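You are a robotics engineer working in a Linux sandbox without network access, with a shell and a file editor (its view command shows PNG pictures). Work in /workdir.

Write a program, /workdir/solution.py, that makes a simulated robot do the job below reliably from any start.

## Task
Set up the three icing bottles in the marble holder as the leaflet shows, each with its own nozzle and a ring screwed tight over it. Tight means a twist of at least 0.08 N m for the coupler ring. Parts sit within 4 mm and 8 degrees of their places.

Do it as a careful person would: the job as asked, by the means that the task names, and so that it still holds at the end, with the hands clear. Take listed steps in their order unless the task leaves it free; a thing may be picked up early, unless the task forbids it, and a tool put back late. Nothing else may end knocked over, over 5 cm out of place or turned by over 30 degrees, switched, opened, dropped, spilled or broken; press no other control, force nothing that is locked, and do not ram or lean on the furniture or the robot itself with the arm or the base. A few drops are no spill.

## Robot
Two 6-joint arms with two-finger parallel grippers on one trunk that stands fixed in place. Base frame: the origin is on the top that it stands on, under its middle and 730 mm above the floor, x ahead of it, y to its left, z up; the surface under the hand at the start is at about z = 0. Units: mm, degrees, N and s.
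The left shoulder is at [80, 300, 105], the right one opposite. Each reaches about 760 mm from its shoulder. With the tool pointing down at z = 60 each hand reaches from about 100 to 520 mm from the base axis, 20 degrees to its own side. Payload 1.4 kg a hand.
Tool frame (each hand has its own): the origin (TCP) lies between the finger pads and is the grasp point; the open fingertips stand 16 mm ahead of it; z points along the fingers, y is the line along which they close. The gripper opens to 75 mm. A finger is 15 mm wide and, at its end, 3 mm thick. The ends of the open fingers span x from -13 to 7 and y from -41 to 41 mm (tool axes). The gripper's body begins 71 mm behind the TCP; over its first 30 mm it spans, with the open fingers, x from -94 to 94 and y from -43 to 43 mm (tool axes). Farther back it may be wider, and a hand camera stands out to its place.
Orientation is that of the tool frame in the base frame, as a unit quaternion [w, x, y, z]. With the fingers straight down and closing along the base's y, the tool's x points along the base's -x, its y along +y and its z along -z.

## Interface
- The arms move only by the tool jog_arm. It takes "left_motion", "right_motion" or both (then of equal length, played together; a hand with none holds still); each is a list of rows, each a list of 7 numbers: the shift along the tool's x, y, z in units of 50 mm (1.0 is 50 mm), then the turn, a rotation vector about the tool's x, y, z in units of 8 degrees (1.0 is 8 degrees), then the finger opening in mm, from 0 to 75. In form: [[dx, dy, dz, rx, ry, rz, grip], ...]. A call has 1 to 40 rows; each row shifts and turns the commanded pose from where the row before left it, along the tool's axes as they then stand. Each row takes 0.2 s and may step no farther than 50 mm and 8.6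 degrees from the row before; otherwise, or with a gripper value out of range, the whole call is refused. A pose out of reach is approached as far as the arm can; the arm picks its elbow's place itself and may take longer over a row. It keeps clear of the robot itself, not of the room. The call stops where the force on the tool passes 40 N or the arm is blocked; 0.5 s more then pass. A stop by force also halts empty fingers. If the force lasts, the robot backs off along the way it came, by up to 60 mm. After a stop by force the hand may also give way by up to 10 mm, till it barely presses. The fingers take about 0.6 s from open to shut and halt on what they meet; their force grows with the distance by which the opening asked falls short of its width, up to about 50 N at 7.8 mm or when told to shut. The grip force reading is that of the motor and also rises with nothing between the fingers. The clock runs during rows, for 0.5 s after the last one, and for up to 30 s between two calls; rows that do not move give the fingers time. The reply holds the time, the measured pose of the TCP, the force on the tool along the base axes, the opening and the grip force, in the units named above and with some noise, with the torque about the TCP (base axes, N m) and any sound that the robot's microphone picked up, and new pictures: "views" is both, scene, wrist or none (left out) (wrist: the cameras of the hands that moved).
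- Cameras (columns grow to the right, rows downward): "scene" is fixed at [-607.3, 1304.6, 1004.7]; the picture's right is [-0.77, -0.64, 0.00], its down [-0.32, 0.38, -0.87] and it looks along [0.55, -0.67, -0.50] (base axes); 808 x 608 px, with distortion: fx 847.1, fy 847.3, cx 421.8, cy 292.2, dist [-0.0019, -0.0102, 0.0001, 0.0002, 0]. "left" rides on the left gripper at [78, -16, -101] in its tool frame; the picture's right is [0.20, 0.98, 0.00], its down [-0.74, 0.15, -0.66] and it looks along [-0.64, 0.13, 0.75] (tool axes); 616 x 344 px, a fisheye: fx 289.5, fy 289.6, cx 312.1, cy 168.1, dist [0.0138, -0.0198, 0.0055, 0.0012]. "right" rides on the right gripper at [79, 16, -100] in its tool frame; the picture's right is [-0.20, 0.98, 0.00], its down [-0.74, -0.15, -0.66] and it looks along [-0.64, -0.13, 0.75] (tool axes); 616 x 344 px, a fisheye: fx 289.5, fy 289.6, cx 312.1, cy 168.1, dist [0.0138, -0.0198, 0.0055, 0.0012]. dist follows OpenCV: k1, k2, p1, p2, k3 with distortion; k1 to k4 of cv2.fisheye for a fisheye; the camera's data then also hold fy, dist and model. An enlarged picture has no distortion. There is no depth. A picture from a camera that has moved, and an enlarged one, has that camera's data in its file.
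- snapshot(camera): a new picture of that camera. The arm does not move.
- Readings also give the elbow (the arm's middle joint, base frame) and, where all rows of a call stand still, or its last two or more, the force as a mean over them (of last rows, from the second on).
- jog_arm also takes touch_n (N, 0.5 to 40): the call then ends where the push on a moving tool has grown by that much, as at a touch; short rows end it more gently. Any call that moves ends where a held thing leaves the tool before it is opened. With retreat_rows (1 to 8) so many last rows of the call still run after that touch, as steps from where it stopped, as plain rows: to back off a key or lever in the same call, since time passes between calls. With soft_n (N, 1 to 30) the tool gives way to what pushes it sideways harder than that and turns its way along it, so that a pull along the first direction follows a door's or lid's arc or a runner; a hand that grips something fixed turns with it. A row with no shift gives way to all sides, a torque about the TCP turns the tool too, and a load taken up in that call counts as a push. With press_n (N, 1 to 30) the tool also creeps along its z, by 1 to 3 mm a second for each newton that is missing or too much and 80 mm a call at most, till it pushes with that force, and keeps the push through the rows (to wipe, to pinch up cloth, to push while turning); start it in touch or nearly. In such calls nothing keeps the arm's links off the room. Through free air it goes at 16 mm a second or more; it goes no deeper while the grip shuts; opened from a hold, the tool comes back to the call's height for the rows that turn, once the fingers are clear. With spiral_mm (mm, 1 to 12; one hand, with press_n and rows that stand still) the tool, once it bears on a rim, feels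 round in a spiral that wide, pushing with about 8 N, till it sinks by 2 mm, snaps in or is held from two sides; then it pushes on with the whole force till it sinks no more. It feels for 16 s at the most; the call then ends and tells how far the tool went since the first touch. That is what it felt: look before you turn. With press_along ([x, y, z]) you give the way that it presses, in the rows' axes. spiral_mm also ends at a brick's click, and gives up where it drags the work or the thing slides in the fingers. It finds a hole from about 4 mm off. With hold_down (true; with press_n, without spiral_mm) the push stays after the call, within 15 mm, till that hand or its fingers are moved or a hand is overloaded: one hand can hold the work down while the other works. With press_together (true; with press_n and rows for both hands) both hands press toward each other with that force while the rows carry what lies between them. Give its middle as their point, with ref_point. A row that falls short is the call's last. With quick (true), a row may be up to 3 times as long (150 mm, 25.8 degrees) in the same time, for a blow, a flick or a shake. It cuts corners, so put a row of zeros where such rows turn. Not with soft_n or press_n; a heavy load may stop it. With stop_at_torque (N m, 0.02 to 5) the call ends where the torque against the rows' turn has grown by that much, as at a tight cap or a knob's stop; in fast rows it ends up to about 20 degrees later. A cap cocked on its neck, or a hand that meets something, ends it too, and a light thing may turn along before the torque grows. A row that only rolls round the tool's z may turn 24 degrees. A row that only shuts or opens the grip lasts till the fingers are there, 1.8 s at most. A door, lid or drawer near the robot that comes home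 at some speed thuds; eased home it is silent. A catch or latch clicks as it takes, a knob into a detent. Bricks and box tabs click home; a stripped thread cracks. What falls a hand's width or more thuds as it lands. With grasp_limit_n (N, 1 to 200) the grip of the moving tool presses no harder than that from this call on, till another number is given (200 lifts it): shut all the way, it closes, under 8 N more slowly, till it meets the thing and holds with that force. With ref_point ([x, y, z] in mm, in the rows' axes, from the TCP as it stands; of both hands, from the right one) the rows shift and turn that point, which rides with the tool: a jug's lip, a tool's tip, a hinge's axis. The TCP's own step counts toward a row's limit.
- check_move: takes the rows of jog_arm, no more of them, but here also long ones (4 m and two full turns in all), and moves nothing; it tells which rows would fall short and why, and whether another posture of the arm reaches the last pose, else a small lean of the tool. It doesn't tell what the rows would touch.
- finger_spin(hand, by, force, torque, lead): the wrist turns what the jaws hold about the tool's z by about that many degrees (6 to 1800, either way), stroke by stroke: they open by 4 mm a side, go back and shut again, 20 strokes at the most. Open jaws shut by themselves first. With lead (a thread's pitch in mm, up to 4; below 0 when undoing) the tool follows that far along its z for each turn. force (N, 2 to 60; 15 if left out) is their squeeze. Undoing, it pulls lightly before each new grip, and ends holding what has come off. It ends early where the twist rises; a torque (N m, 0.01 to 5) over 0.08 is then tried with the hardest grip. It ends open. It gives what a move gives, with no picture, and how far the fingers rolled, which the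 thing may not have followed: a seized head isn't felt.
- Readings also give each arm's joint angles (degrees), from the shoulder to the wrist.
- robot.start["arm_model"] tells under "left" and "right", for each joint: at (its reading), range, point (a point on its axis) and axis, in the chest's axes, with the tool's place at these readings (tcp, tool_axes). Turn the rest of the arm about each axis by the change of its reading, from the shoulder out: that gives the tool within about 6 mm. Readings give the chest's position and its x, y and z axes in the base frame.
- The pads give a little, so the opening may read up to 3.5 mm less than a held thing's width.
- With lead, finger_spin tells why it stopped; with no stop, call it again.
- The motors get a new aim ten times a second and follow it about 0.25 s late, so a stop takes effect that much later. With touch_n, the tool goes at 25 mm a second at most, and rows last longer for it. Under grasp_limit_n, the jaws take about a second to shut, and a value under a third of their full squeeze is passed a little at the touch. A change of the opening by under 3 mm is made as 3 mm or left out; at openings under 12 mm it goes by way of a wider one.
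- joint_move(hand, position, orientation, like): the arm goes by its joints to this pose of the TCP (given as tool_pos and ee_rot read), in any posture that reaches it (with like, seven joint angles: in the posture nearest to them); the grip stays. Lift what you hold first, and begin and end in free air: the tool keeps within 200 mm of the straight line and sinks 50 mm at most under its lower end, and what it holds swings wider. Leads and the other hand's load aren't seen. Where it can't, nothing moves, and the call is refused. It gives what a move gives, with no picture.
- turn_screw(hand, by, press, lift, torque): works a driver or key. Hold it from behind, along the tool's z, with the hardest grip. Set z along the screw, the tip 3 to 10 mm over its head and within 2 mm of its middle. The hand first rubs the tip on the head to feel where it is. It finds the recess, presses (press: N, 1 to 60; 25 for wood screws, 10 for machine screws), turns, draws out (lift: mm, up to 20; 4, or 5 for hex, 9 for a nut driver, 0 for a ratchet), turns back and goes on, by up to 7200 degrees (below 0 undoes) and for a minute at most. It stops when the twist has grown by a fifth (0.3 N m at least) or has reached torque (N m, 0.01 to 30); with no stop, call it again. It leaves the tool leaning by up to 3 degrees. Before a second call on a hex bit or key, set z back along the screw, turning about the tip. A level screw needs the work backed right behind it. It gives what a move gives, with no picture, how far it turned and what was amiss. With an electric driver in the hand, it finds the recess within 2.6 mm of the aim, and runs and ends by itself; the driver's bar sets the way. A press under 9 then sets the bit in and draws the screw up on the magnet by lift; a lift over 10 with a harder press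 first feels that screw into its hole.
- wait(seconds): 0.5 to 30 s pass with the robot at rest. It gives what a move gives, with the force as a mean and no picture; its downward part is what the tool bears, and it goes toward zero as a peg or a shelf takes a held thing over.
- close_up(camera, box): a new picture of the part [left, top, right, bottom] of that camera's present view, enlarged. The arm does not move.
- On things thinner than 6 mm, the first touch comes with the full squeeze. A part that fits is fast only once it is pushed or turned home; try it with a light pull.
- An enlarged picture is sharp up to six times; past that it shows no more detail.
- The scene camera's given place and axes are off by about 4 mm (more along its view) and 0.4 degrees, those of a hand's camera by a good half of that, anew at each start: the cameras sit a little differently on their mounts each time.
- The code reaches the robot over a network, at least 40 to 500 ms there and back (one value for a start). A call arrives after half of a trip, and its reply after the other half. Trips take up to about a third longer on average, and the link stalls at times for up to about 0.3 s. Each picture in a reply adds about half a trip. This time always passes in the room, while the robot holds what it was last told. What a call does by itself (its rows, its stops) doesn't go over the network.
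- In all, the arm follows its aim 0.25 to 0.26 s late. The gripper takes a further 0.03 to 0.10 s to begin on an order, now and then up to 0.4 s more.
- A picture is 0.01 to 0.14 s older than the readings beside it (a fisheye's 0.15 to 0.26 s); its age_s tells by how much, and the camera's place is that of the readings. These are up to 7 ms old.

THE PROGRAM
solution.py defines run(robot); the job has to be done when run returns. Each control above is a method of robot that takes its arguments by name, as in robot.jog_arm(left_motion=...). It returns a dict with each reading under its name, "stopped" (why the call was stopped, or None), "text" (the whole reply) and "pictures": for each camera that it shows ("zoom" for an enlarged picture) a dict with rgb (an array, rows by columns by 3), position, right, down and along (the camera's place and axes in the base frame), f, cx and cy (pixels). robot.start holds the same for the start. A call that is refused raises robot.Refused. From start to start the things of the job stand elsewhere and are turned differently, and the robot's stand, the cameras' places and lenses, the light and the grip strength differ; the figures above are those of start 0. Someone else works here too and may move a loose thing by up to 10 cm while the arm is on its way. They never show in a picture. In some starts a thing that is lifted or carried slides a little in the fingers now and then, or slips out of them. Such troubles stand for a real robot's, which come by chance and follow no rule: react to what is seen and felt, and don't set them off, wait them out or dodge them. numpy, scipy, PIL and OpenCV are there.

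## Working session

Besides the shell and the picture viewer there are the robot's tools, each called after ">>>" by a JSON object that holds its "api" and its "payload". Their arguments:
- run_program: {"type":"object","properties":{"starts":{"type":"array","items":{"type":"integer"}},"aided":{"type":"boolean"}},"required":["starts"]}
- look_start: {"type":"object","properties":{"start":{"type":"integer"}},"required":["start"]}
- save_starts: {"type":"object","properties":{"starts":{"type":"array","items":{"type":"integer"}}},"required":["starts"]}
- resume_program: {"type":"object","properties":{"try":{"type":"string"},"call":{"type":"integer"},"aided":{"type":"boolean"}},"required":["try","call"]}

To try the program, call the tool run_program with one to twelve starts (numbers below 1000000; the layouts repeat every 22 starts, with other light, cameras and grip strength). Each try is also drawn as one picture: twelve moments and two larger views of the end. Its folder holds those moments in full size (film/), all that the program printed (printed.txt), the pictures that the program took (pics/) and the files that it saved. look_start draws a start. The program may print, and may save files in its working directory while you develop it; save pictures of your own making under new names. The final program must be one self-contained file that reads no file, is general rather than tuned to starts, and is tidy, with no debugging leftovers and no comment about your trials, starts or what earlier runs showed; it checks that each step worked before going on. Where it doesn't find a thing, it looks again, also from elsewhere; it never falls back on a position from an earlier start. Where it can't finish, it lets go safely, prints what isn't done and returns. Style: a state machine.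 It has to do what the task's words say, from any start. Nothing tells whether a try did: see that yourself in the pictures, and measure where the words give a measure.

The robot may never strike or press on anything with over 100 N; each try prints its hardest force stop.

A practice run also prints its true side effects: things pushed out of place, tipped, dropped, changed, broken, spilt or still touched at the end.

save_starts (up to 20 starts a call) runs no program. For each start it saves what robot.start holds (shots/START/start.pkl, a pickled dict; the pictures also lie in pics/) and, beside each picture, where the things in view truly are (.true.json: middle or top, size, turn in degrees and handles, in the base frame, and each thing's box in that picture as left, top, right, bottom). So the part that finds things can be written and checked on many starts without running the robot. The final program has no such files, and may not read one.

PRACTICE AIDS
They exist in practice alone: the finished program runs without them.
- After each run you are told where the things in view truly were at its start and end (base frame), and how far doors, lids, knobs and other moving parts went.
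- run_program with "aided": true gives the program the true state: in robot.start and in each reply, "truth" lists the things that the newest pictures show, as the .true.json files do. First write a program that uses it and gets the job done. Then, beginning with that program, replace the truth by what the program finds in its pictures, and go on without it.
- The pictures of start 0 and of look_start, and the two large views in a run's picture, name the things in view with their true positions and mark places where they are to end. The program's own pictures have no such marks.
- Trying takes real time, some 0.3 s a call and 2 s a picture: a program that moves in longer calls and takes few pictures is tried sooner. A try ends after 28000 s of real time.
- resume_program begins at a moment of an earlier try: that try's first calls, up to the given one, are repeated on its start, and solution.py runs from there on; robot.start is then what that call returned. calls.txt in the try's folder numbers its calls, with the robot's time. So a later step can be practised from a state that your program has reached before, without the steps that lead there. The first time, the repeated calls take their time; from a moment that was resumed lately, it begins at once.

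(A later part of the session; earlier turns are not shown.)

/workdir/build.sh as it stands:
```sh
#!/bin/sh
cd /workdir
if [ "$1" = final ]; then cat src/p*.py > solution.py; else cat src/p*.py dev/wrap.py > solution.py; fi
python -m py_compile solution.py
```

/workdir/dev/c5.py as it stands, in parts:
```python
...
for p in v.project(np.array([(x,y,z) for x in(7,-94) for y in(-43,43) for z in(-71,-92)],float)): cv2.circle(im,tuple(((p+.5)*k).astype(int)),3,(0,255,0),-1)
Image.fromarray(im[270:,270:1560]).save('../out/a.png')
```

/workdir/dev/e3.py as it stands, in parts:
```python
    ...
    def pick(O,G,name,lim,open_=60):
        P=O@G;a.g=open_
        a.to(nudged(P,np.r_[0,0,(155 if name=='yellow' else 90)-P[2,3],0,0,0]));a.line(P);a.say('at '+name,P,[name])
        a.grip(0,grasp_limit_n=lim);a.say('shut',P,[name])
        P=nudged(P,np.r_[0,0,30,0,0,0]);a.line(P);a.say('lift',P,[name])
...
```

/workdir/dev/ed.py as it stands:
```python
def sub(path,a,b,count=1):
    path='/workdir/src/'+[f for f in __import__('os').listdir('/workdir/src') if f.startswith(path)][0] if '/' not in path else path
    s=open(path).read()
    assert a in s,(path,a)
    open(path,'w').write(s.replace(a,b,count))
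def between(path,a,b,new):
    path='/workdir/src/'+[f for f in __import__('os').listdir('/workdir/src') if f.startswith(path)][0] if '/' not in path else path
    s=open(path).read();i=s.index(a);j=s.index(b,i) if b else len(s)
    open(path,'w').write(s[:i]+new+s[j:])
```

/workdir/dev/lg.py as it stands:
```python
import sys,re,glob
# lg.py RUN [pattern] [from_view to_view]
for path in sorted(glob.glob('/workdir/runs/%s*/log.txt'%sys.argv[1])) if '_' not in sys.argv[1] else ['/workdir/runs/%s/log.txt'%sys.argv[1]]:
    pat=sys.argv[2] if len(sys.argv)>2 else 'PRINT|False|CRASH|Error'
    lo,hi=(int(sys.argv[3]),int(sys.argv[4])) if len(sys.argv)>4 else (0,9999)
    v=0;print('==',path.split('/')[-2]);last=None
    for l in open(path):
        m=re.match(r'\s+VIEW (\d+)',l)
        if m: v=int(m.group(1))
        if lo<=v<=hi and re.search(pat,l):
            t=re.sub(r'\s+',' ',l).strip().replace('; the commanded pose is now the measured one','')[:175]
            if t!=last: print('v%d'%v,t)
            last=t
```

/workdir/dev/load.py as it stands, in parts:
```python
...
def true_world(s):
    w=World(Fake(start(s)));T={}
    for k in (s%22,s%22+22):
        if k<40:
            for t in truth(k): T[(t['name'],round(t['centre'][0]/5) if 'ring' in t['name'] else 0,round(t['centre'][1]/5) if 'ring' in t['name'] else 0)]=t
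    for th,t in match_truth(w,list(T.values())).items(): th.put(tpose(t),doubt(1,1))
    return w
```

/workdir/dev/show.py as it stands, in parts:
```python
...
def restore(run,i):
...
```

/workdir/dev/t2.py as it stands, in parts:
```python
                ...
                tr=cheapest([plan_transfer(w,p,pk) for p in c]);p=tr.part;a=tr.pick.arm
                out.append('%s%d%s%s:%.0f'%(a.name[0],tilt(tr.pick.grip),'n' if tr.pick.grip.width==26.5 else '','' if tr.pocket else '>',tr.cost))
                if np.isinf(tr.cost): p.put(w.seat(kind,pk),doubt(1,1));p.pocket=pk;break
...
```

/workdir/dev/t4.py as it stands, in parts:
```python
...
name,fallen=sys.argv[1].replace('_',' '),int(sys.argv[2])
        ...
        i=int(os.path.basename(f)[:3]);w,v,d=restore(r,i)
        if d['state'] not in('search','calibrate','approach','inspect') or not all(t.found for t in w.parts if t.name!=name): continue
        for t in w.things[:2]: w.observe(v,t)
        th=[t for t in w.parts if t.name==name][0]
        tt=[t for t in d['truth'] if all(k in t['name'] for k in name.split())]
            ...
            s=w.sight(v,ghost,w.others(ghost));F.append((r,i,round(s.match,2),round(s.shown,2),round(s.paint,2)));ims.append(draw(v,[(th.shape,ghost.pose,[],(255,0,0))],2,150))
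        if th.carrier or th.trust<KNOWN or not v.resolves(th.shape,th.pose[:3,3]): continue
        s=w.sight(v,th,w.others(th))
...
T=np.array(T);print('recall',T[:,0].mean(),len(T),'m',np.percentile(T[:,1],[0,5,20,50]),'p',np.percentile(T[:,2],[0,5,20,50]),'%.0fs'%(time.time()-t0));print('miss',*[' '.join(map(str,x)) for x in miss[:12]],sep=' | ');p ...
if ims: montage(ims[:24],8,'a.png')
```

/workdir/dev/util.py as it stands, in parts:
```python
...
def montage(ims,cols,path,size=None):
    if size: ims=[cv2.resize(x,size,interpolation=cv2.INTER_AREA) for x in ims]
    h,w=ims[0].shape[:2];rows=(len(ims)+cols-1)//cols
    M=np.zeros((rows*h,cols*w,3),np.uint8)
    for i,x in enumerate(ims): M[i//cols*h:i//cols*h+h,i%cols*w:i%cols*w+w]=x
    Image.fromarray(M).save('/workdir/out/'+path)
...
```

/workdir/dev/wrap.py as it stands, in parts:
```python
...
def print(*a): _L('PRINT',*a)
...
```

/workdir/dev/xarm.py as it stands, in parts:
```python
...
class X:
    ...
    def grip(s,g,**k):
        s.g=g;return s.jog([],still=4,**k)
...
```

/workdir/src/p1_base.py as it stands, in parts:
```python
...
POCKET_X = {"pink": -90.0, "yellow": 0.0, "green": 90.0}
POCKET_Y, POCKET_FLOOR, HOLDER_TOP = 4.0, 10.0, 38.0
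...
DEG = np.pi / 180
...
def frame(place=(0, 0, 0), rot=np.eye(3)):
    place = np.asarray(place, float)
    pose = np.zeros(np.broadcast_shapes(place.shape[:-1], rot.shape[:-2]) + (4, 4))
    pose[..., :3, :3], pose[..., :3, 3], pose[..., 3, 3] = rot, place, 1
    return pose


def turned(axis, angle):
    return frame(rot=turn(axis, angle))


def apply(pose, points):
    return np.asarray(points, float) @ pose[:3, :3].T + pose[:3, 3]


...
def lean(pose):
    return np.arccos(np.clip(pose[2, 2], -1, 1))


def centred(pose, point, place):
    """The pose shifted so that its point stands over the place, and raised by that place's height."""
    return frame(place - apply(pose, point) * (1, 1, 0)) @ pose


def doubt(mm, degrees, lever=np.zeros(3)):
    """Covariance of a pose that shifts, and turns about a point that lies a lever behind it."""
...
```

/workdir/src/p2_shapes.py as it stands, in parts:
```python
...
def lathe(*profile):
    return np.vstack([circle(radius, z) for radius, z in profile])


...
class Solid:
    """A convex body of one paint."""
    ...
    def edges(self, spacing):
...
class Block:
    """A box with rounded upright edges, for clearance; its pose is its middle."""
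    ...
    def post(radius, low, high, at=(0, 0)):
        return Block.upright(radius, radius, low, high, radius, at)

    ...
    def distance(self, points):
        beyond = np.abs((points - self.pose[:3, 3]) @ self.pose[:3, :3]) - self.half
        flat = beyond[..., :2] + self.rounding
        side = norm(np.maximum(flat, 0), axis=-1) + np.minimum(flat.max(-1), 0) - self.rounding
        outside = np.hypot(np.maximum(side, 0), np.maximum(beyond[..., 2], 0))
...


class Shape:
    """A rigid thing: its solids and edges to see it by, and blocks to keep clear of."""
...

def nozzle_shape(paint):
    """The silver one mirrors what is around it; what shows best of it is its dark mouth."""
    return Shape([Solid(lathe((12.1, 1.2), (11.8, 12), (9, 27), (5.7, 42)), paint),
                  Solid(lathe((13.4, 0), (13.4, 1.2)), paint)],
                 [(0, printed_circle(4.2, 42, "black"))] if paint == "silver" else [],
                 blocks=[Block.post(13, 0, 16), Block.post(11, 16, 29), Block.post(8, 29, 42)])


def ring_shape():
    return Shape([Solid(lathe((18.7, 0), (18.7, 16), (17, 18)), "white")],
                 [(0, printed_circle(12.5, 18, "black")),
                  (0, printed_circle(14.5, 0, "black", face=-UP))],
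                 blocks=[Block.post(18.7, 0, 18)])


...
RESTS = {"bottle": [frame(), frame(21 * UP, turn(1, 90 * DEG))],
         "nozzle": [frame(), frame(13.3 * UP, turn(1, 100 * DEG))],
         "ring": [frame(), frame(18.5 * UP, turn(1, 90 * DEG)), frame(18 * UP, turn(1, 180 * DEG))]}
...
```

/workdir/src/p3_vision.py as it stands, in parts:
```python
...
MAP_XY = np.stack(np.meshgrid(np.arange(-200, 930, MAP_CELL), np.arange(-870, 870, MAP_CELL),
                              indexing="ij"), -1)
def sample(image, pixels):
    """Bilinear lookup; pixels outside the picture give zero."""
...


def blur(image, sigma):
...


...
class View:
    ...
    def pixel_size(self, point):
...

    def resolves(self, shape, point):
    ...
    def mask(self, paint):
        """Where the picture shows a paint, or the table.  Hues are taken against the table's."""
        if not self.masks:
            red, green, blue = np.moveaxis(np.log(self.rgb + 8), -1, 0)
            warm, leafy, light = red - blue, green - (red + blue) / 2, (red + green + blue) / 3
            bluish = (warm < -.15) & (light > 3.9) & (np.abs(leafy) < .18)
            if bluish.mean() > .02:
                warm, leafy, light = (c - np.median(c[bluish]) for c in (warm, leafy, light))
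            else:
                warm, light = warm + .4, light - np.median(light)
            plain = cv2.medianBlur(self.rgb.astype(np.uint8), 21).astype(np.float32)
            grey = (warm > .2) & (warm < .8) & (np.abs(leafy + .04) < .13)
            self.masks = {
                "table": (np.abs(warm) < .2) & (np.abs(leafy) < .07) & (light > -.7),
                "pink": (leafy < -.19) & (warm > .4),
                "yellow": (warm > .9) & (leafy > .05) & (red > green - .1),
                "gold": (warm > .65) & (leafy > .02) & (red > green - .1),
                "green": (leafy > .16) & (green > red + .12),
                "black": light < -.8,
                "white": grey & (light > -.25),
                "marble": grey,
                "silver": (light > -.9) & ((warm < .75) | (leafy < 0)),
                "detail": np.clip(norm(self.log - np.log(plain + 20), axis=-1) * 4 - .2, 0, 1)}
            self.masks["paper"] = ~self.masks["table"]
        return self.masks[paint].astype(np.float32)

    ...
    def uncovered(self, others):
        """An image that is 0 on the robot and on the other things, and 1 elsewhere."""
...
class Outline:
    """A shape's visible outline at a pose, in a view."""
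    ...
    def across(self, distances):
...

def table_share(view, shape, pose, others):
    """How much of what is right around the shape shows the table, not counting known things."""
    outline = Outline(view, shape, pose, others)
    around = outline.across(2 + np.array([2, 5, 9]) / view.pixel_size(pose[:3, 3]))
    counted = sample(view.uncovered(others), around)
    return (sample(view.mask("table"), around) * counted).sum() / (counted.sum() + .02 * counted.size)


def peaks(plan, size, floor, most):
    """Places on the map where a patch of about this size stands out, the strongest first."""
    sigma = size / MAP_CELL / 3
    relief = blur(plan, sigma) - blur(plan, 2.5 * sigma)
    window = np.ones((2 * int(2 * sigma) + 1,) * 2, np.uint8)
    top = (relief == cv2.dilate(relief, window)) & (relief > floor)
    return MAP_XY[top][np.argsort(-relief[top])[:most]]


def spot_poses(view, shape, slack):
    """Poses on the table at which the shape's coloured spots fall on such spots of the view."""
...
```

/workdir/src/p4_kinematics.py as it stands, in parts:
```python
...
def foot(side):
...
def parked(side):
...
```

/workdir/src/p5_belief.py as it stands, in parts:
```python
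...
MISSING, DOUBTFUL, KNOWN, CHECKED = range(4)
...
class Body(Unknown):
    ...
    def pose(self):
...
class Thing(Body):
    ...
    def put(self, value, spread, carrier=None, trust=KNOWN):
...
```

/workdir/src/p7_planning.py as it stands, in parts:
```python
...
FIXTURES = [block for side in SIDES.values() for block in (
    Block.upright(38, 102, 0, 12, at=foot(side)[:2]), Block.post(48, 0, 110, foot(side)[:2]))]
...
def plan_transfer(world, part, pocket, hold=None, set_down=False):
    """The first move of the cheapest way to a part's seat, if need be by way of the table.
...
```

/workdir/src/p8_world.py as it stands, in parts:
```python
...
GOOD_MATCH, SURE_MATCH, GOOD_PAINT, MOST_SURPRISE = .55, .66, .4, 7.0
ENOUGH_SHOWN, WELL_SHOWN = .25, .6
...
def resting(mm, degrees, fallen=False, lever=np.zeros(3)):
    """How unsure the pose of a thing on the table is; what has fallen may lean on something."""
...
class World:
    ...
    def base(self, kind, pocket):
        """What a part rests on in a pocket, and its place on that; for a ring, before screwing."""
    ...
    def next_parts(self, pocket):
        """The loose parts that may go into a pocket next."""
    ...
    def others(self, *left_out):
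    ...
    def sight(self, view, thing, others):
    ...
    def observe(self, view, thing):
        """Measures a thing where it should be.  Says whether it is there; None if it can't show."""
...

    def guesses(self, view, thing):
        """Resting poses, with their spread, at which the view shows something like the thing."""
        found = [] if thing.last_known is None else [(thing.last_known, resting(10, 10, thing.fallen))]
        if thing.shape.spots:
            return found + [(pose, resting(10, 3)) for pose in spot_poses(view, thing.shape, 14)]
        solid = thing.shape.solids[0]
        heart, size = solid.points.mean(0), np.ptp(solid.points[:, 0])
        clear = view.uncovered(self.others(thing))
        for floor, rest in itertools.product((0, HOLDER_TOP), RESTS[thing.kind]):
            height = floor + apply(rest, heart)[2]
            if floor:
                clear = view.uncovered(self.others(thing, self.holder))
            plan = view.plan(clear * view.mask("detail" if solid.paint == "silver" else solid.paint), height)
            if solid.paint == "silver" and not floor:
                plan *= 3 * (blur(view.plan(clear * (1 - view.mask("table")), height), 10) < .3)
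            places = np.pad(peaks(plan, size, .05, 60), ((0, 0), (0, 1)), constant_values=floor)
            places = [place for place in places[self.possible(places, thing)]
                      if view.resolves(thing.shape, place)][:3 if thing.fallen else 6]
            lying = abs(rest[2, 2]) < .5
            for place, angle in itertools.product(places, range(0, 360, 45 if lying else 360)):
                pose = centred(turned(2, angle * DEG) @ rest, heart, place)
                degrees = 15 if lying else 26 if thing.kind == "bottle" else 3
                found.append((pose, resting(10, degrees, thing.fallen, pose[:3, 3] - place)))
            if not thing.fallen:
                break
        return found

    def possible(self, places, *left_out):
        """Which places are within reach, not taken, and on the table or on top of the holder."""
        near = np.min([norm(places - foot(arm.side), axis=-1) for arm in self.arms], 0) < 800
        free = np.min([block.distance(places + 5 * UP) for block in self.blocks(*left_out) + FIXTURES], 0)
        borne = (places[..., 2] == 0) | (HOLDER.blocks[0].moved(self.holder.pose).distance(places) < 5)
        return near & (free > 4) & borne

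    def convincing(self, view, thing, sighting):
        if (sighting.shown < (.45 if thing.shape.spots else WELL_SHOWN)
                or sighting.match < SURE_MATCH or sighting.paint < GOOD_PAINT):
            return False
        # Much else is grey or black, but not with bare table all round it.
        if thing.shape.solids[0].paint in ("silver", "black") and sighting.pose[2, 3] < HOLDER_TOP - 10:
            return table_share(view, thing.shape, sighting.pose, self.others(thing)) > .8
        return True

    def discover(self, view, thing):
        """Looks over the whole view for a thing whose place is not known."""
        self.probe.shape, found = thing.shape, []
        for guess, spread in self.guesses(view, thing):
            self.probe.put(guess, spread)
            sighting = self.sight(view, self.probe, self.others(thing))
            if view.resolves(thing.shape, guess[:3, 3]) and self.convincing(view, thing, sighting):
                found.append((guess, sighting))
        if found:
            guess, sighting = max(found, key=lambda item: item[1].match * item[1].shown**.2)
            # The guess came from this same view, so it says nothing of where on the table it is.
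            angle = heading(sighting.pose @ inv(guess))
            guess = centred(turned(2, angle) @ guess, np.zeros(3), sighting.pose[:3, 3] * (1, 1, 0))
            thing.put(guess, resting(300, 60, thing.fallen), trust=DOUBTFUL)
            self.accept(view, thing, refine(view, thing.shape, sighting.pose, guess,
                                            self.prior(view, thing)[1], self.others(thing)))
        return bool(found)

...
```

```bash
cd /workdir/dev && export OMP_NUM_THREADS=1 OPENBLAS_NUM_THREADS=1 && python - <<'EOF'
from show import *
for r,i in (('014_start0',42),('014_start9',16),('014_start9',3),('014_start3',12),('014_start7',10)):
    w,v,d=restore(r,i)
    th=w.parts[-1];print(r,i,d['state'],[t.trust for t in w.things],th.pose[:3,3],v.resolves(th.shape,th.pose[:3,3]))
    th.trust=0
    for g,sp in w.guesses(v,th):
        w.probe.shape=th.shape;w.probe.put(g,sp);s=w.sight(v,w.probe,w.others(th));print('  ',g[:3,3],s.pose[:3,3],round(s.match,2),round(s.shown,2),round(table_share(v,th.shape,s.pose,w.others(th)),2) if s.shown>.3 else 0)
EOF
```

```text
014_start0 42 approach [2, 2, 2, 2, 2, 2, 2, 3, 2, 2, 2] [192.76  90.37   0.  ] True
   [ 34. -72.   0.] [ 34.68 -60.77  -1.91] 0.65 0.65 0.65
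   [ 100. -168.    0.] [  95.12 -198.41    5.59] 0.42 1.0 0.54
   [  10. -117.    0.] [   5.67 -122.82    0.22] 0.39 0.81 0.63
   [ 328. -147.    0.] [ 365.94 -137.46    5.43] 0.92 1.0 0.98
   [ 361. -105.    0.] [ 363.06 -133.88    7.55] 0.95 1.0 0.98
   [  49. -168.    0.] [  52.85 -196.43    8.83] 0.63 1.0 0.54
014_start9 16 carry [2, 2, 2, 2, 2, 2, 2, 2, 2, 2, 2] [ 386.24 -170.68   -0.02] True
   [ 373. -138.    0.] [ 384.33 -165.64    3.93] 0.86 1.0 0.95
   [ 406. -207.    0.] [ 389.61 -176.96   -3.82] 0.86 1.0 0.94
   [616. 384.   0.] [596.91 385.22  -4.95] 0.33 1.0 0.95
   [388. -12.   0.] [371.98 -30.39  -2.  ] 0.39 0.73 0.97
   [295. -36.   0.] [289.94 -25.07  -1.49] 0.61 0.66 0.97
   [580. 216.   0.] [560.18 210.07  -5.94] 0.31 1.0 0.97
014_start9 3 survey [0, 0, 0, 0, 0, 0, 0, 0, 0, 0, 0] [0. 0. 0.] True
   [505. 174.   0.] [500.91 176.61  -0.87] 0.48 1.0 0.7
   [379. -36.   0.] [383.43 -36.94   0.96] 0.48 1.0 0.55
   [274. -54.   0.] [276.61 -56.07   1.52] 0.46 1.0 0.56
   [457.  78.   0.] [471.64  89.41   4.69] 0.96 1.0 0.92
   [508. 513.   0.] [501.2  502.93  -9.17] 0.53 1.0 0.42
   [484.  99.   0.] [477.62  94.53  -5.1 ] 0.96 1.0 0.92
014_start3 12 calibrate [2, 2, 0, 0, 2, 1, 2, 2, 2, 2, 1] [491.69 677.58  -0.  ] False
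   [145.  75.   0.] [131.39  77.09   0.86] 0.6 1.0 0.98
   [ 253. -123.    0.] [ 230.14 -125.9    -1.56] 0.44 0.63 0.96
   [64. -6.  0.] [ 65.43 -16.35   0.97] 0.37 0.63 0.76
   [436. -39.   0.] [430.78  -8.4   -5.54] 0.96 0.42 0.98
   [121.  72.   0.] [132.79  76.2    1.  ] 0.62 1.0 0.98
   [385.  45.   0.] [375.96  42.56  -1.48] 0.55 0.58 0.79
014_start7 10 calibrate [2, 2, 2, 2, 2, 2, 1, 0, 2, 2, 0] [0. 0. 0.] True
   [310. 228.   0.] [325.22 253.08   3.21] 0.84 1.0 0.93
   [349. 285.   0.] [332.22 262.63  -4.82] 0.85 1.0 0.92
   [394. 129.   0.] [406.15 105.46   0.75] 0.61 0.41 0.0
   [358.  87.   0.] [350.5   53.33  -0.61] 0.64 0.64 0.94
   [328.  54.   0.] [348.6   40.7    2.51] 0.37 0.44 0.0
   [343. -45.   0.] [363.64 -53.61   4.27] 0.44 0.94 0.95
```

```bash
cd /workdir/dev && export OMP_NUM_THREADS=1 OPENBLAS_NUM_THREADS=1 && python - <<'EOF'
from ed import *
between('p2','def nozzle_shape','def ring_shape','''def nozzle_shape(paint):
    return Shape([Solid(lathe((12.1, 1.2), (11.8, 12), (9, 27), (5.7, 42)), paint),
                  Solid(lathe((13.4, 0), (13.4, 1.2)), paint)],
                 blocks=[Block.post(13, 0, 16), Block.post(11, 16, 29), Block.post(8, 29, 42)])


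''')
between('p3','def table_share','def peaks','''def table_share(view, shape, pose, clear):
    """How much of what is right around the shape shows the table, where the view is clear."""
    around = Outline(view, shape, pose, []).across(2 + np.array([3, 7, 12]) / view.pixel_size(pose[:3, 3]))
    if not len(around):
        return 0.0
    counted = sample(clear, around)
    return (sample(view.mask("table"), around) * counted).sum() / (counted.sum() + .02 * counted.size)


''')
between('p8','    def guesses(self','    def possible(','''    def guesses(self, view, thing):
        """Resting poses, with their spread, at which the view shows something like the thing."""
        found = [] if thing.last_known is None else [(thing.last_known, resting(10, 10, thing.fallen))]
        if thing.shape.spots:
            return found + [(pose, resting(10, 3)) for pose in spot_poses(view, thing.shape, 14)]
        heart = thing.shape.solids[0].points.mean(0)
        rests = list(itertools.product((0, HOLDER_TOP), RESTS[thing.kind]))
        for floor, rest in rests if thing.fallen else rests[:1]:
            lying = abs(rest[2, 2]) < .5
            degrees = 15 if lying else 26 if thing.kind == "bottle" else 3
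            for place in self.patches(view, thing, floor, apply(rest, heart)[2])[:3 if lying else 6]:
                for angle in range(0, 360, 45 if lying else 360):
                    pose = centred(turned(2, angle * DEG) @ rest, heart, place)
                    found.append((pose, resting(10, degrees, thing.fallen, pose[:3, 3] - place)))
        return found

    def patches(self, view, thing, floor, height):
        """Places on a floor over which, at this height, the view shows the thing's colour."""
        solid = thing.shape.solids[0]
        clear = view.uncovered(self.others(thing, self.holder if floor else None))
        plan = view.plan(clear * view.mask("detail" if solid.paint == "silver" else solid.paint), floor + height)
        places = np.pad(peaks(plan, np.ptp(solid.points[:, 0]), .05, 150), ((0, 0), (0, 1)), constant_values=floor)
        return [place for place in places[self.possible(places, thing)] if view.resolves(thing.shape, place)
                and (solid.paint != "silver" or floor or table_share(view, thing.shape, frame(place), clear) > .7)]

''')
between('p8','    def convincing(self','    def discover(','''    def convincing(self, view, thing, sighting):
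        if (sighting.shown < (.45 if thing.shape.spots else WELL_SHOWN)
                or sighting.match < SURE_MATCH or sighting.paint < GOOD_PAINT):
            return False
        middle = apply(sighting.pose, thing.shape.middle)
        if any(norm(part.middle - middle) < 16 for part in self.parts if part.trust >= KNOWN):
            return False
        # Much else is grey or black, but not with bare table all round it.
        if thing.shape.solids[0].paint in ("silver", "black") and middle[2] < HOLDER_TOP:
            return table_share(view, thing.shape, sighting.pose, view.uncovered(self.others(thing))) > .8
        return True

''')
sub('p3','''norm(self.log - np.log(plain + 20), axis=-1) * 4 - .2, 0, 1)''','''norm(self.log - np.log(plain + 20), axis=-1) * 10 - .5, 0, 1)''')
sub('p3','astype(np.uint8), 21)','astype(np.uint8), 41)')
sub('/workdir/dev/t4.py',"""        if d['state'] not in('search','calibrate','approach','inspect') or not all(t.found for t in w.parts if t.name!=name): continue
        for t in w.things[:2]: w.observe(v,t)
""","""        if any(isinstance(t.carrier,Arm) for t in w.parts) or d['state'] in('engage','tighten'): continue
        for t in w.things:
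            if t.found: w.observe(v,t)
            elif t.name!=name: w.discover(v,t)
""")
sub('/workdir/dev/t4.py',"s.pose,w.others(th)),2)","s.pose,v.uncovered(w.others(th))),2)")
sub('/workdir/dev/t4.py',"or th.trust<KNOWN or","or not th.found or")
sub('/workdir/dev/t4.py',"8,'a.png')","8,name[0]+'.png')")
EOF
rm -f ../out/s.png; (python t4.py black_nozzle 0 014 > /tmp/g.txt &) ; python t4.py silver_nozzle 0 014; sleep 3; cat /tmp/g.txt
```

```text
recall 0.76 25 m [0.69 0.7  0.77 0.82] p [0.93 0.98 0.99 1.  ] 136s
miss | 014_start0 42 0.81 0.98 False | 014_start0 43 0.81 0.98 False | 014_start7 52 0.82 0.98 False | 014_start9 3 0.71 0.98 False | 014_start9 4 0.77 0.98 False | 014_start9 6 0.83 0.97 False
false | 8 | 014_start0 10 1.0 0.45 1.0 | 014_start0 13 0.66 1.0 1.0 | 014_start0 16 0.69 0.59 0.99 | 014_start3 3 0.69 0.72 0.94 | 014_start7 25 0.68 0.7 1.0 | 014_start7 26 0.84 0.9 1.0 | 014_start9 1 0.72 0.89 1.0 | 014_start9 9 1.0 0.18 1.0
recall 1.0 38 m [0.68 0.89 0.97 1.  ] p [0.63 0.88 0.93 1.  ] 120s
miss
false | 0
```

```bash
cd /workdir/dev && export OMP_NUM_THREADS=1 OPENBLAS_NUM_THREADS=1 && python - <<'EOF'
from show import *
ims=[]
for r,i in (('014_start0',42),('014_start7',52),('014_start9',4)):
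    w,v,d=restore(r,i)
    for t in w.things[:-1]:
        if t.found: w.observe(v,t)
        else: w.discover(v,t)
    th=w.parts[-1];print(r,i,th.pose[:3,3])
    th.trust=0
    for g,sp in w.guesses(v,th):
        w.probe.shape=th.shape;w.probe.put(g,sp);s=w.sight(v,w.probe,w.others(th));print('  ',g[:3,3],s.pose[:3,3],round(s.match,2),round(s.shown,2),w.convincing(v,th,s))
    ims+=[v.rgb.astype(np.uint8),np.dstack([v.mask('detail'),v.mask('table')*.4,v.uncovered(w.others(th))*.6]).__mul__(255).astype(np.uint8)]
montage(ims,2,'a.png',(500,280))
from PIL import Image
a=Image.open('../out/a.png');b=Image.open('../out/s.png').resize((1000,125));c=Image.new('RGB',(1000,965));c.paste(a,(0,0));c.paste(b,(0,840));c.save('../out/a.png')
EOF
```

```text
014_start0 42 [192.58  90.2   -0.  ]
   [ 325. -141.    0.] [ 325. -141.    0.] 0.0 0.0 False
   [502. 123.   0.] [502. 123.   0.] 0.0 0.0 False
   [322. 114.   0.] [351.3  123.57   0.11] 0.32 1.0 False
   [505. 156.   0.] [505. 156.   0.] 0.0 0.0 False
   [ 46. -60.   0.] [ 33.02 -58.87  -0.02] 0.69 0.52 False
   [   1. -138.    0.] [   1.87 -128.76   -0.3 ] 0.4 0.74 False
014_start7 52 [326.47 282.22  -0.02]
   [481.  -3.   0.] [481.  -3.   0.] 0.0 0.0 False
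   [574.  66.   0.] [574.  66.   0.] 0.0 0.0 False
   [544.  66.   0.] [544.  66.   0.] 0.0 0.0 False
   [376. 147.   0.] [388.63 118.57   0.39] 0.3 1.0 False
   [427. 201.   0.] [436.21 184.43   0.59] 0.29 1.0 False
   [340. 105.   0.] [337.14  88.35   0.01] 0.27 1.0 False
014_start9 4 [0. 0. 0.]
   [340. 567.   0.] [312.54 578.04   0.21] 0.82 0.21 False
   [118. 330.   0.] [112.06 359.81   0.93] 0.82 0.18 False
   [511. 150.   0.] [496.11 169.23  -0.24] 0.22 0.48 False
   [ 391. -207.    0.] [ 390.15 -213.4     0.1 ] 0.64 0.44 False
   [382.  30.   0.] [369.64  50.51  -0.31] 0.31 0.21 False
   [334.  33.   0.] [366.88  48.15   0.21] 0.6 0.32 False
```

View /workdir/out/a.png

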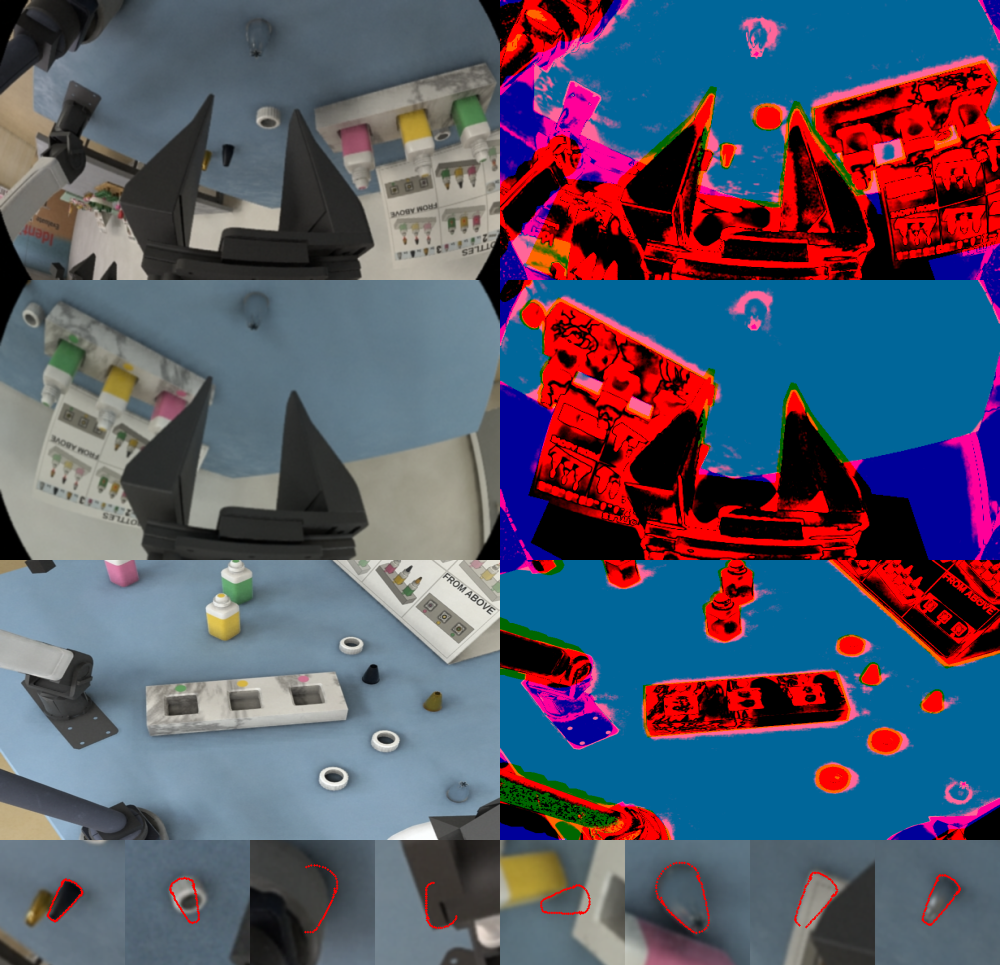

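```bash
cd /workdir/dev && export OMP_NUM_THREADS=1 OPENBLAS_NUM_THREADS=1 && python - <<'EOF'
from ed import *
sub('p3','''            plain = cv2.medianBlur(self.rgb.astype(np.uint8), 41).astype(np.float32)
''','')
sub('p3','''np.clip(norm(self.log - np.log(plain + 20), axis=-1) * 10 - .5, 0, 1)''','''np.clip(norm(blur(self.log, .7) - blur(self.log, 2.2), axis=-1) * 40 - .6, 0, 1)''')
sub('p8','''[:3 if lying else 6]''','''[:3 if lying else 10]''')
sub('p8','''        clear = view.uncovered(self.others(thing, self.holder if floor else None))
''','''        clear = cv2.erode(view.uncovered(self.others(thing, self.holder if floor else None)), np.ones((5, 5)))
''')
EOF
rm -f ../out/s.png; (python t4.py ring 0 014 > /tmp/g.txt &) ; python t4.py silver_nozzle 0 014; sleep 3; cat /tmp/g.txt
```

```text
recall 1.0 25 m [0.69 0.7  0.77 0.82] p [0.93 0.98 0.99 1.  ] 162s
miss
false | 6 | 014_start0 10 1.0 0.45 1.0 | 014_start0 11 0.77 0.71 1.0 | 014_start0 16 0.67 0.6 0.99 | 014_start3 3 0.65 1.0 0.96 | 014_start7 26 0.84 0.9 1.0 | 014_start9 1 0.72 0.87 1.0
recall 0.9393939393939394 33 m [0.81 0.84 0.91 0.98] p [0.74 0.75 0.78 0.81] 128s
miss | 014_start0 5 0.94 0.88 True | 014_start3 4 1.0 0.81 True
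false | 15 | 014_start0 1 0.96 1.0 0.78 | 014_start0 2 0.98 1.0 0.89 | 014_start0 4 0.96 1.0 0.75 | 014_start0 5 0.93 1.0 0.73 | 014_start0 22 0.97 0.74 0.78 | 014_start0 55 0.67 0.89 0.44 | 014_start0 72 1.0 1.0 0.82 | 014_start0 73 0.97 0.75 0.81 | 014_start3 3 1.0 1.0 0.76 | 014_start3 4 1.0 1.0 0.86 | 014_start7 3 1.0 1.0 0.89 | 014_start7 20 0.91 1.0 0.79 | 014_start9 1 0.97 0.62 0.82 | 014_start9 2 0.97 0.87 0.82 | 014_start9 3 1.0 1.0 0.89
```

```bash
cd /workdir/dev && export OMP_NUM_THREADS=1 OPENBLAS_NUM_THREADS=1 && cat > t6.py <<'EOF'
# planner test for fallen parts
from load import *
rng=np.random.default_rng(int(sys.argv[1]))
def tilt(g): return round(np.arctan2(-g.pose[2,0],-g.pose[2,2])/DEG)
for it in range(int(sys.argv[2])):
    s=rng.integers(22);w=true_world(s);t0=time.time()
    w.table[:]=(MAP_XY[...,0]>60)&(np.abs(MAP_XY[...,1])<560)
    for a in w.arms: a.reading=parked(a.side)
    kind=('bottle','nozzle','ring')[it%3]
    for k in ('bottle','nozzle')[:it%3]:
        for pk in POCKET_X:
            p=w.next_parts(pk)[0];b,pl=w.base(k,pk);p.put(pl,doubt(1,1),b);p.pocket=pk
    pk=list(POCKET_X)[rng.integers(3)];p=w.next_parts(pk)[0]
    if not p.found: continue
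    rest=RESTS[kind][rng.integers(1,len(RESTS[kind]))]
    for _ in range(200):
        place=p.pose[:3,3]+np.r_[rng.normal(0,40,2),0];pose=centred(turned(2,rng.uniform(0,6.28))@rest,p.shape.middle,place)
        if min(b.distance(apply(pose,p.shape.edges[:,0])).min() for b in w.blocks(p)+FIXTURES)>0: break
    p.put(pose,doubt(1,1));out=[]
    free=min(b.distance(apply(pose,p.shape.edges[:,0])).min() for b in w.blocks(p)+FIXTURES)
    d=min(norm(place-foot(k)) for k in(1,-1))
    for step in range(4):
        tr=plan_transfer(w,p,pk)
        out.append('%s%d%s%s:%.0f'%(tr.pick.arm.name[0],tilt(tr.pick.grip),'n' if tr.pick.grip.width==26.5 else '','' if tr.pocket else '>%d'%(lean(tr.target)/DEG),tr.cost))
        if np.isinf(tr.cost) or tr.pocket: break
        p.put(tr.target,doubt(1,1))
    print(s,kind,'%d'%(lean(pose)/DEG),'d%.0f free%.0f'%(d,free),*out,'%.0fs'%(time.time()-t0),flush=True)
EOF
nohup python t6.py 1 45 > /tmp/t6a.txt 2>&1 &
cd /workdir && ./build.sh
```

```text
(no output)
```

>>> {"api": "run_program", "payload": {"starts": [3,15,2,1], "aided": true}}

```text
start 3: the program ran to its end; ended at 283 s after 126 calls; force stops 0; side effects: none; picture: runs/015_start3/film.png
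truly, at the start (base frame, mm): marble bottle holder middle [298.0, 51.0, 19.0], turned -43.0 degrees; pink icing bottle middle [641.0, 208.0, 56.0], turned -136.0 degrees; silver star nozzle middle [128.0, 72.0, 21.0], turned -74.0 degrees; yellow icing bottle middle [434.0, 219.0, 56.0], turned 139.0 degrees; black round nozzle middle [182.0, 45.0, 21.0], turned -53.0 degrees; green icing bottle middle [476.0, 113.0, 56.0], turned 131.0 degrees; gold fluted nozzle middle [331.0, -150.0, 21.0], turned 138.0 degrees; coupler ring middle [88.0, -39.0, 9.0], turned 179.0 degrees; coupler ring middle [229.0, -133.0, 9.0], turned -119.0 degrees; coupler ring middle [244.0, -57.0, 9.0], turned -132.0 degrees; leaflet middle [609.0, -61.0, 133.0], turned -141.0 degrees
truly, at the end (base frame, mm): marble bottle holder middle [298.0, 51.0, 19.0], turned -43.0 degrees; pink icing bottle middle [623.0, 258.0, 21.0], turned -148.0 degrees; silver star nozzle middle [128.0, 72.0, 21.0], turned -74.0 degrees; yellow icing bottle middle [301.0, 55.0, 66.0], turned 137.0 degrees; black round nozzle middle [182.0, 45.0, 21.0], turned -53.0 degrees; green icing bottle middle [367.0, -6.0, 66.0], turned 137.0 degrees; gold fluted nozzle middle [331.0, -150.0, 21.0], turned 138.0 degrees; coupler ring middle [88.0, -39.0, 9.0], turned 179.0 degrees; coupler ring middle [229.0, -133.0, 9.0], turned -119.0 degrees; coupler ring middle [244.0, -57.0, 9.0], turned -132.0 degrees
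tight 0 setbacks 8

start 15: the program ran to its end; ended at 307 s after 129 calls; force stops 0; side effects: none; picture: runs/015_start15/film.png
truly, at the start (base frame, mm): marble bottle holder middle [566.0, -25.0, 19.0], turned 7.0 degrees; pink icing bottle middle [627.0, 218.0, 56.0], turned 120.0 degrees; silver star nozzle middle [92.0, 63.0, 21.0], turned 127.0 degrees; yellow icing bottle middle [764.0, 201.0, 56.0], turned 30.0 degrees; black round nozzle middle [330.0, 127.0, 21.0], turned -8.0 degrees; green icing bottle middle [759.0, 17.0, 56.0], turned -122.0 degrees; gold fluted nozzle middle [214.0, 77.0, 21.0], turned -139.0 degrees; coupler ring middle [510.0, 277.0, 9.0], turned 7.0 degrees; coupler ring middle [375.0, -72.0, 9.0], turned 12.0 degrees; coupler ring middle [393.0, 92.0, 9.0], turned -4.0 degrees; leaflet middle [628.0, -276.0, 133.0], turned -160.0 degrees
truly, at the end (base frame, mm): marble bottle holder middle [566.0, -25.0, 19.0], turned 7.0 degrees; pink icing bottle middle [476.0, -33.0, 66.0], turned 7.0 degrees; silver star nozzle middle [92.0, 63.0, 21.0], turned 127.0 degrees; yellow icing bottle middle [565.0, -21.0, 66.0], turned 7.0 degrees; black round nozzle middle [330.0, 127.0, 21.0], turned -8.0 degrees; green icing bottle middle [759.0, 17.0, 56.0], turned -122.0 degrees; gold fluted nozzle middle [214.0, 77.0, 21.0], turned -139.0 degrees; coupler ring middle [510.0, 277.0, 9.0], turned 7.0 degrees; coupler ring middle [375.0, -72.0, 9.0], turned 12.0 degrees; coupler ring middle [393.0, 92.0, 9.0], turned -4.0 degrees
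tight 0 setbacks 8

start 2: the program ran to its end; ended at 873 s after 375 calls; force stops 0; side effects: none; picture: runs/015_start2/film.png
truly, at the start (base frame, mm): marble bottle holder middle [340.0, 176.0, 19.0], turned 130.0 degrees; pink icing bottle middle [581.0, 294.0, 56.0], turned -16.0 degrees; silver star nozzle middle [135.0, -99.0, 21.0], turned -97.0 degrees; yellow icing bottle middle [521.0, 402.0, 56.0], turned 62.0 degrees; black round nozzle middle [247.0, 52.0, 21.0], turned -164.0 degrees; green icing bottle middle [751.0, 213.0, 56.0], turned 179.0 degrees; gold fluted nozzle middle [238.0, -64.0, 21.0], turned 52.0 degrees; coupler ring middle [350.0, 0.0, 9.0], turned 155.0 degrees; coupler ring middle [172.0, -54.0, 9.0], turned 114.0 degrees; coupler ring middle [350.0, -139.0, 9.0], turned 63.0 degrees; leaflet middle [506.0, -208.0, 133.0], turned -136.0 degrees
truly, at the end (base frame, mm): marble bottle holder middle [340.0, 176.0, 19.0], turned 130.0 degrees; pink icing bottle middle [395.0, 104.0, 66.0], turned -53.0 degrees; silver star nozzle middle [395.0, 104.0, 133.0], turned -50.0 degrees; yellow icing bottle middle [337.0, 173.0, 66.0], turned 37.0 degrees; black round nozzle middle [337.0, 173.0, 133.0], turned -142.0 degrees; green icing bottle middle [278.0, 242.0, 66.0], turned 127.0 degrees; gold fluted nozzle middle [278.0, 241.0, 133.0], turned 83.0 degrees; coupler ring middle [337.0, 173.0, 109.0], turned 173.0 degrees; coupler ring middle [395.0, 104.0, 109.0], turned 142.0 degrees; coupler ring middle [278.0, 242.0, 109.0], turned 83.0 degrees; leaflet middle [506.0, -208.0, 133.0], turned -136.0 degrees
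tight 3 setbacks 0

start 1: the program ran to its end; ended at 954 s after 435 calls; force stops 0; side effects: none; picture: runs/015_start1/film.png
truly, at the start (base frame, mm): marble bottle holder middle [355.0, 266.0, 19.0], turned -76.0 degrees; pink icing bottle middle [309.0, 466.0, 56.0], turned -125.0 degrees; silver star nozzle middle [266.0, -126.0, 21.0], turned 152.0 degrees; yellow icing bottle middle [581.0, 401.0, 56.0], turned -81.0 degrees; black round nozzle middle [421.0, -263.0, 21.0], turned 7.0 degrees; green icing bottle middle [515.0, 141.0, 56.0], turned -154.0 degrees; gold fluted nozzle middle [325.0, 24.0, 21.0], turned -12.0 degrees; coupler ring middle [571.0, -296.0, 9.0], turned -169.0 degrees; coupler ring middle [511.0, -86.0, 9.0], turned 136.0 degrees; coupler ring middle [441.0, -77.0, 9.0], turned -177.0 degrees; leaflet middle [685.0, 13.0, 133.0], turned -86.0 degrees
truly, at the end (base frame, mm): marble bottle holder middle [355.0, 266.0, 19.0], turned -76.0 degrees; pink icing bottle middle [337.0, 354.0, 66.0], turned -170.0 degrees; silver star nozzle middle [338.0, 355.0, 133.0], turned -126.0 degrees; yellow icing bottle middle [358.0, 267.0, 66.0], turned -80.0 degrees; black round nozzle middle [358.0, 267.0, 133.0], turned 64.0 degrees; green icing bottle middle [379.0, 179.0, 66.0], turned -80.0 degrees; gold fluted nozzle middle [379.0, 179.0, 133.0], turned 11.0 degrees; coupler ring middle [337.0, 354.0, 109.0], turned -50.0 degrees; coupler ring middle [358.0, 267.0, 109.0], turned 161.0 degrees; coupler ring middle [379.0, 179.0, 109.0], turned -160.0 degrees
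tight 3 setbacks 0
```

```bash
cd /workdir/dev; python lg.py 015 'PRINT|False|CRASH|STATE approach' | cut -c1-150; cat /tmp/t6a.txt
```

```text
== 015_start1
v10 OBS silver nozzle T False m1.00 s0.91 p0.10 z0.9 d385 [ 60.9 147.1 -0. ] y0 lean 0/0
v18 STATE approach call 33 cpu 22 green bottle left tilt 20 w42 cost 0.7 -> green [383.3 172.5 9.8]
v24 STATE approach call 57 cpu 25 yellow bottle left tilt 30 w42 cost 0.4 -> yellow [364.2 260.3 10.2]
v26 PRINT Setback in grasp: the left arm was stopped: stopped in row 5 (left hand): the held thing left the tool
v30 STATE approach call 85 cpu 31 pink bottle left tilt 10 w42 cost 0.1 -> pink [344.7 348.1 10.4]
v36 STATE approach call 107 cpu 33 gold nozzle left tilt 20 w25 cost 0.0 -> green [384.2 171.7 111.9]
v42 STATE approach call 127 cpu 36 black nozzle right tilt 44 w25 cost 3.6 -> yellow [364.6 259.7 112.2]
v48 STATE approach call 152 cpu 38 silver nozzle left tilt 20 w25 cost 0.0 -> pink [345.3 347.7 112.4]
v54 STATE approach call 177 cpu 42 ring left tilt 30 w36 cost 0.4 -> green [383.8 172.1 106.5]
v63 PRINT turned 734.3182699635579 2 5.147171815100961
v63 STATE approach call 243 cpu 46 ring left tilt 38 w36 cost 0.9 -> yellow [364.8 259.6 106.7]
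v65 OBS ring T False m0.14 s1.00 p0.00 z1.3 d184 [ 10.9 -105.9 -0.1] y0 lean 0/0
v65 PRINT Setback in approach: the ring is not where it was
v66 OBS ring T False m0.09 s1.00 p0.00 z0.7 d330 [ 10.4 -106.3 -0.1] y0 lean 0/0
v67 STATE approach call 258 cpu 48 ring left tilt 30 w36 cost 0.4 -> yellow [364.8 259.2 106.7]
v72 PRINT Setback in insert: the ring does not go down
v79 PRINT turned 725.5555820529892 2 5.689702430257242
v79 STATE approach call 342 cpu 55 ring right tilt 20 w36 cost 6.1 -> None [295. 0. 0.]
v85 STATE approach call 368 cpu 58 ring left tilt 20 w36 cost 0.0 -> pink [345.7 346.7 106.9]
v94 PRINT turned 734.3588474364202 2 5.573037178402956
== 015_start15
v13 STATE approach call 27 cpu 16 yellow bottle left tilt 79 w26 cost 10.3 -> yellow [572.4 -18.8 9.9]
v19 OBS yellow bottle H False m0.38 s0.34 p1.00 z2.8 d146 [ 6.9 2.1 -0.1] y1 lean 0/0
v20 STATE approach call 57 cpu 19 pink bottle left tilt 38 w42 cost 1.7 -> pink [482.7 -30.3 9.8]
v28 PRINT Setback in choose: no hand can bring the green bottle to its place
v35 PRINT Not done, pink: its nozzle is not on, its ring is not on
v35 PRINT Not done, yellow: its nozzle is not on, its ring is not on
v35 PRINT Not done, green: the bottle is not in the holder, its nozzle is not on, its ring is not on
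== 015_start2
v21 STATE approach call 41 cpu 24 pink bottle left tilt 30 w42 cost 0.4 -> pink [410.6 98. 10.5]
v27 STATE approach call 65 cpu 26 yellow bottle left tilt 20 w42 cost 0.6 -> yellow [353.1 167.9 10.3]
v33 STATE approach call 89 cpu 28 green bottle left tilt 62 w42 cost 5.1 -> green [296. 237.7 10.1]
v39 STATE approach call 115 cpu 31 silver nozzle left tilt 20 w25 cost 0.1 -> pink [409.5 99.5 112.5]
v45 STATE approach call 134 cpu 33 black nozzle left tilt 10 w25 cost 0.0 -> yellow [352.7 169.2 112.4]
v51 STATE approach call 154 cpu 36 gold nozzle left tilt 20 w25 cost 0.0 -> green [296.2 239. 112.2]
v57 STATE approach call 174 cpu 39 ring left tilt 20 w36 cost 0.0 -> pink [408.7 98.6 106.8]
v66 PRINT turned 726.8420416264943 2 5.712682415912752
v66 STATE approach call 239 cpu 42 ring left tilt 20 w36 cost 0.0 -> yellow [352.6 168.7 106.8]
v75 PRINT turned 731.2229788552734 2 5.367308726268234
v75 STATE approach call 304 cpu 46 ring left tilt 20 w36 cost 0.3 -> green [296.4 238.1 106.7]
v84 PRINT turned 729.2055020798209 2 5.516513208848792
== 015_start3
v4 OBS silver nozzle T False m0.50 s1.00 p0.97 z0.3 d1307 [ 112.4 -204.5 -0. ] y0 lean 0/0
v15 STATE approach call 24 cpu 21 green bottle left tilt 20 w42 cost 0.1 -> green [365.6 -5.2 9.9]
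v21 STATE approach call 50 cpu 24 yellow bottle left tilt 20 w42 cost 0.1 -> yellow [298.6 56.3 10.1]
v27 STATE approach call 72 cpu 26 pink bottle left tilt 44 w42 cost 2.1 -> pink [233.3 117.2 10.2]
v30 PRINT Setback in carry: the left arm was stopped: stopped in row 7 (left hand): the held thing left the tool
v32 PRINT Setback in choose: no hand can bring the pink bottle to its place
v38 PRINT Not done, pink: the bottle is not in the holder, its nozzle is not on, its ring is not on
v38 PRINT Not done, yellow: its nozzle is not on, its ring is not on
v38 PRINT Not done, green: its nozzle is not on, its ring is not on
10 bottle 90 d693 free89 l-30:inf 0s
5 nozzle 100 d341 free100 r-75>100:17 r90:6 2s
14 ring 90 d212 free37 r90:7 0s
0 bottle 90 d306 free115 l70:11 3s
17 nozzle 100 d186 free53 r-75>100:17 r90:6 3s
8 ring 90 d402 free6 l-30:inf 0s
2 bottle 90 d692 free145 l-30:inf 0s
7 nozzle 100 d314 free53 l90:6 0s
10 ring 90 d252 free129 l55:4 0s
13 bottle 90 d429 free37 l90>90:17 l55:4 3s
10 nozzle 100 d313 free63 l90:6 0s
13 ring 180 d263 free59 l-131>90:23 l55:4 3s
1 bottle 90 d506 free22 l-30:inf 0s
7 nozzle 100 d320 free73 l90:7 0s
18 ring 90 d381 free125 l80:6 0s
10 bottle 90 d690 free84 l-30:inf 0s
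15 nozzle 100 d343 free109 l80:6 0s
14 ring 90 d251 free90 l80:6 0s
19 bottle 90 d467 free12 l-30:inf 0s
10 nozzle 100 d187 free65 r70:6 0s
19 ring 180 d343 free69 l-131>90:23 l55:4 4s
18 bottle 90 d295 free96 l70:10 2s
8 nozzle 100 d446 free105 r-75>100:17 l90:6 1s
8 ring 90 d372 free45 l80:6 0s
11 bottle 90 d512 free6 l-60>0:13 l10:0 3s
19 nozzle 100 d278 free11 r-60:7 0s
3 ring 180 d234 free41 l-131>90:26 l55:5 4s
2 bottle 90 d514 free91 l55:11 2s
10 nozzle 100 d271 free82 l80:6 0s
8 ring 90 d416 free64 l-60:6 0s
20 bottle 90 d452 free22 l90>90:18 l55:4 2s
15 nozzle 100 d265 free64 l90:6 0s
7 ring 180 d366 free16 l-131>90:23 l55:4 2s
1 bottle 90 d507 free18 l-30:inf 0s
11 nozzle 100 d153 free34 r90:6 0s
11 ring 90 d248 free53 l-60:6 0s
20 bottle 90 d397 free85 l79n:15 3s
0 nozzle 100 d365 free37 r90:6 0s
3 ring 180 d266 free51 l-131>90:24 l55:5 3s
20 bottle 90 d475 free1 l62:8 0s
7 nozzle 100 d289 free40 r90:6 0s
11 ring 90 d220 free90 l55:4 0s
10 bottle 90 d531 free2 l-30:inf 0s
8 nozzle 100 d483 free34 r80:10 0s
15 ring 90 d459 free169 l-60:13 5s
```

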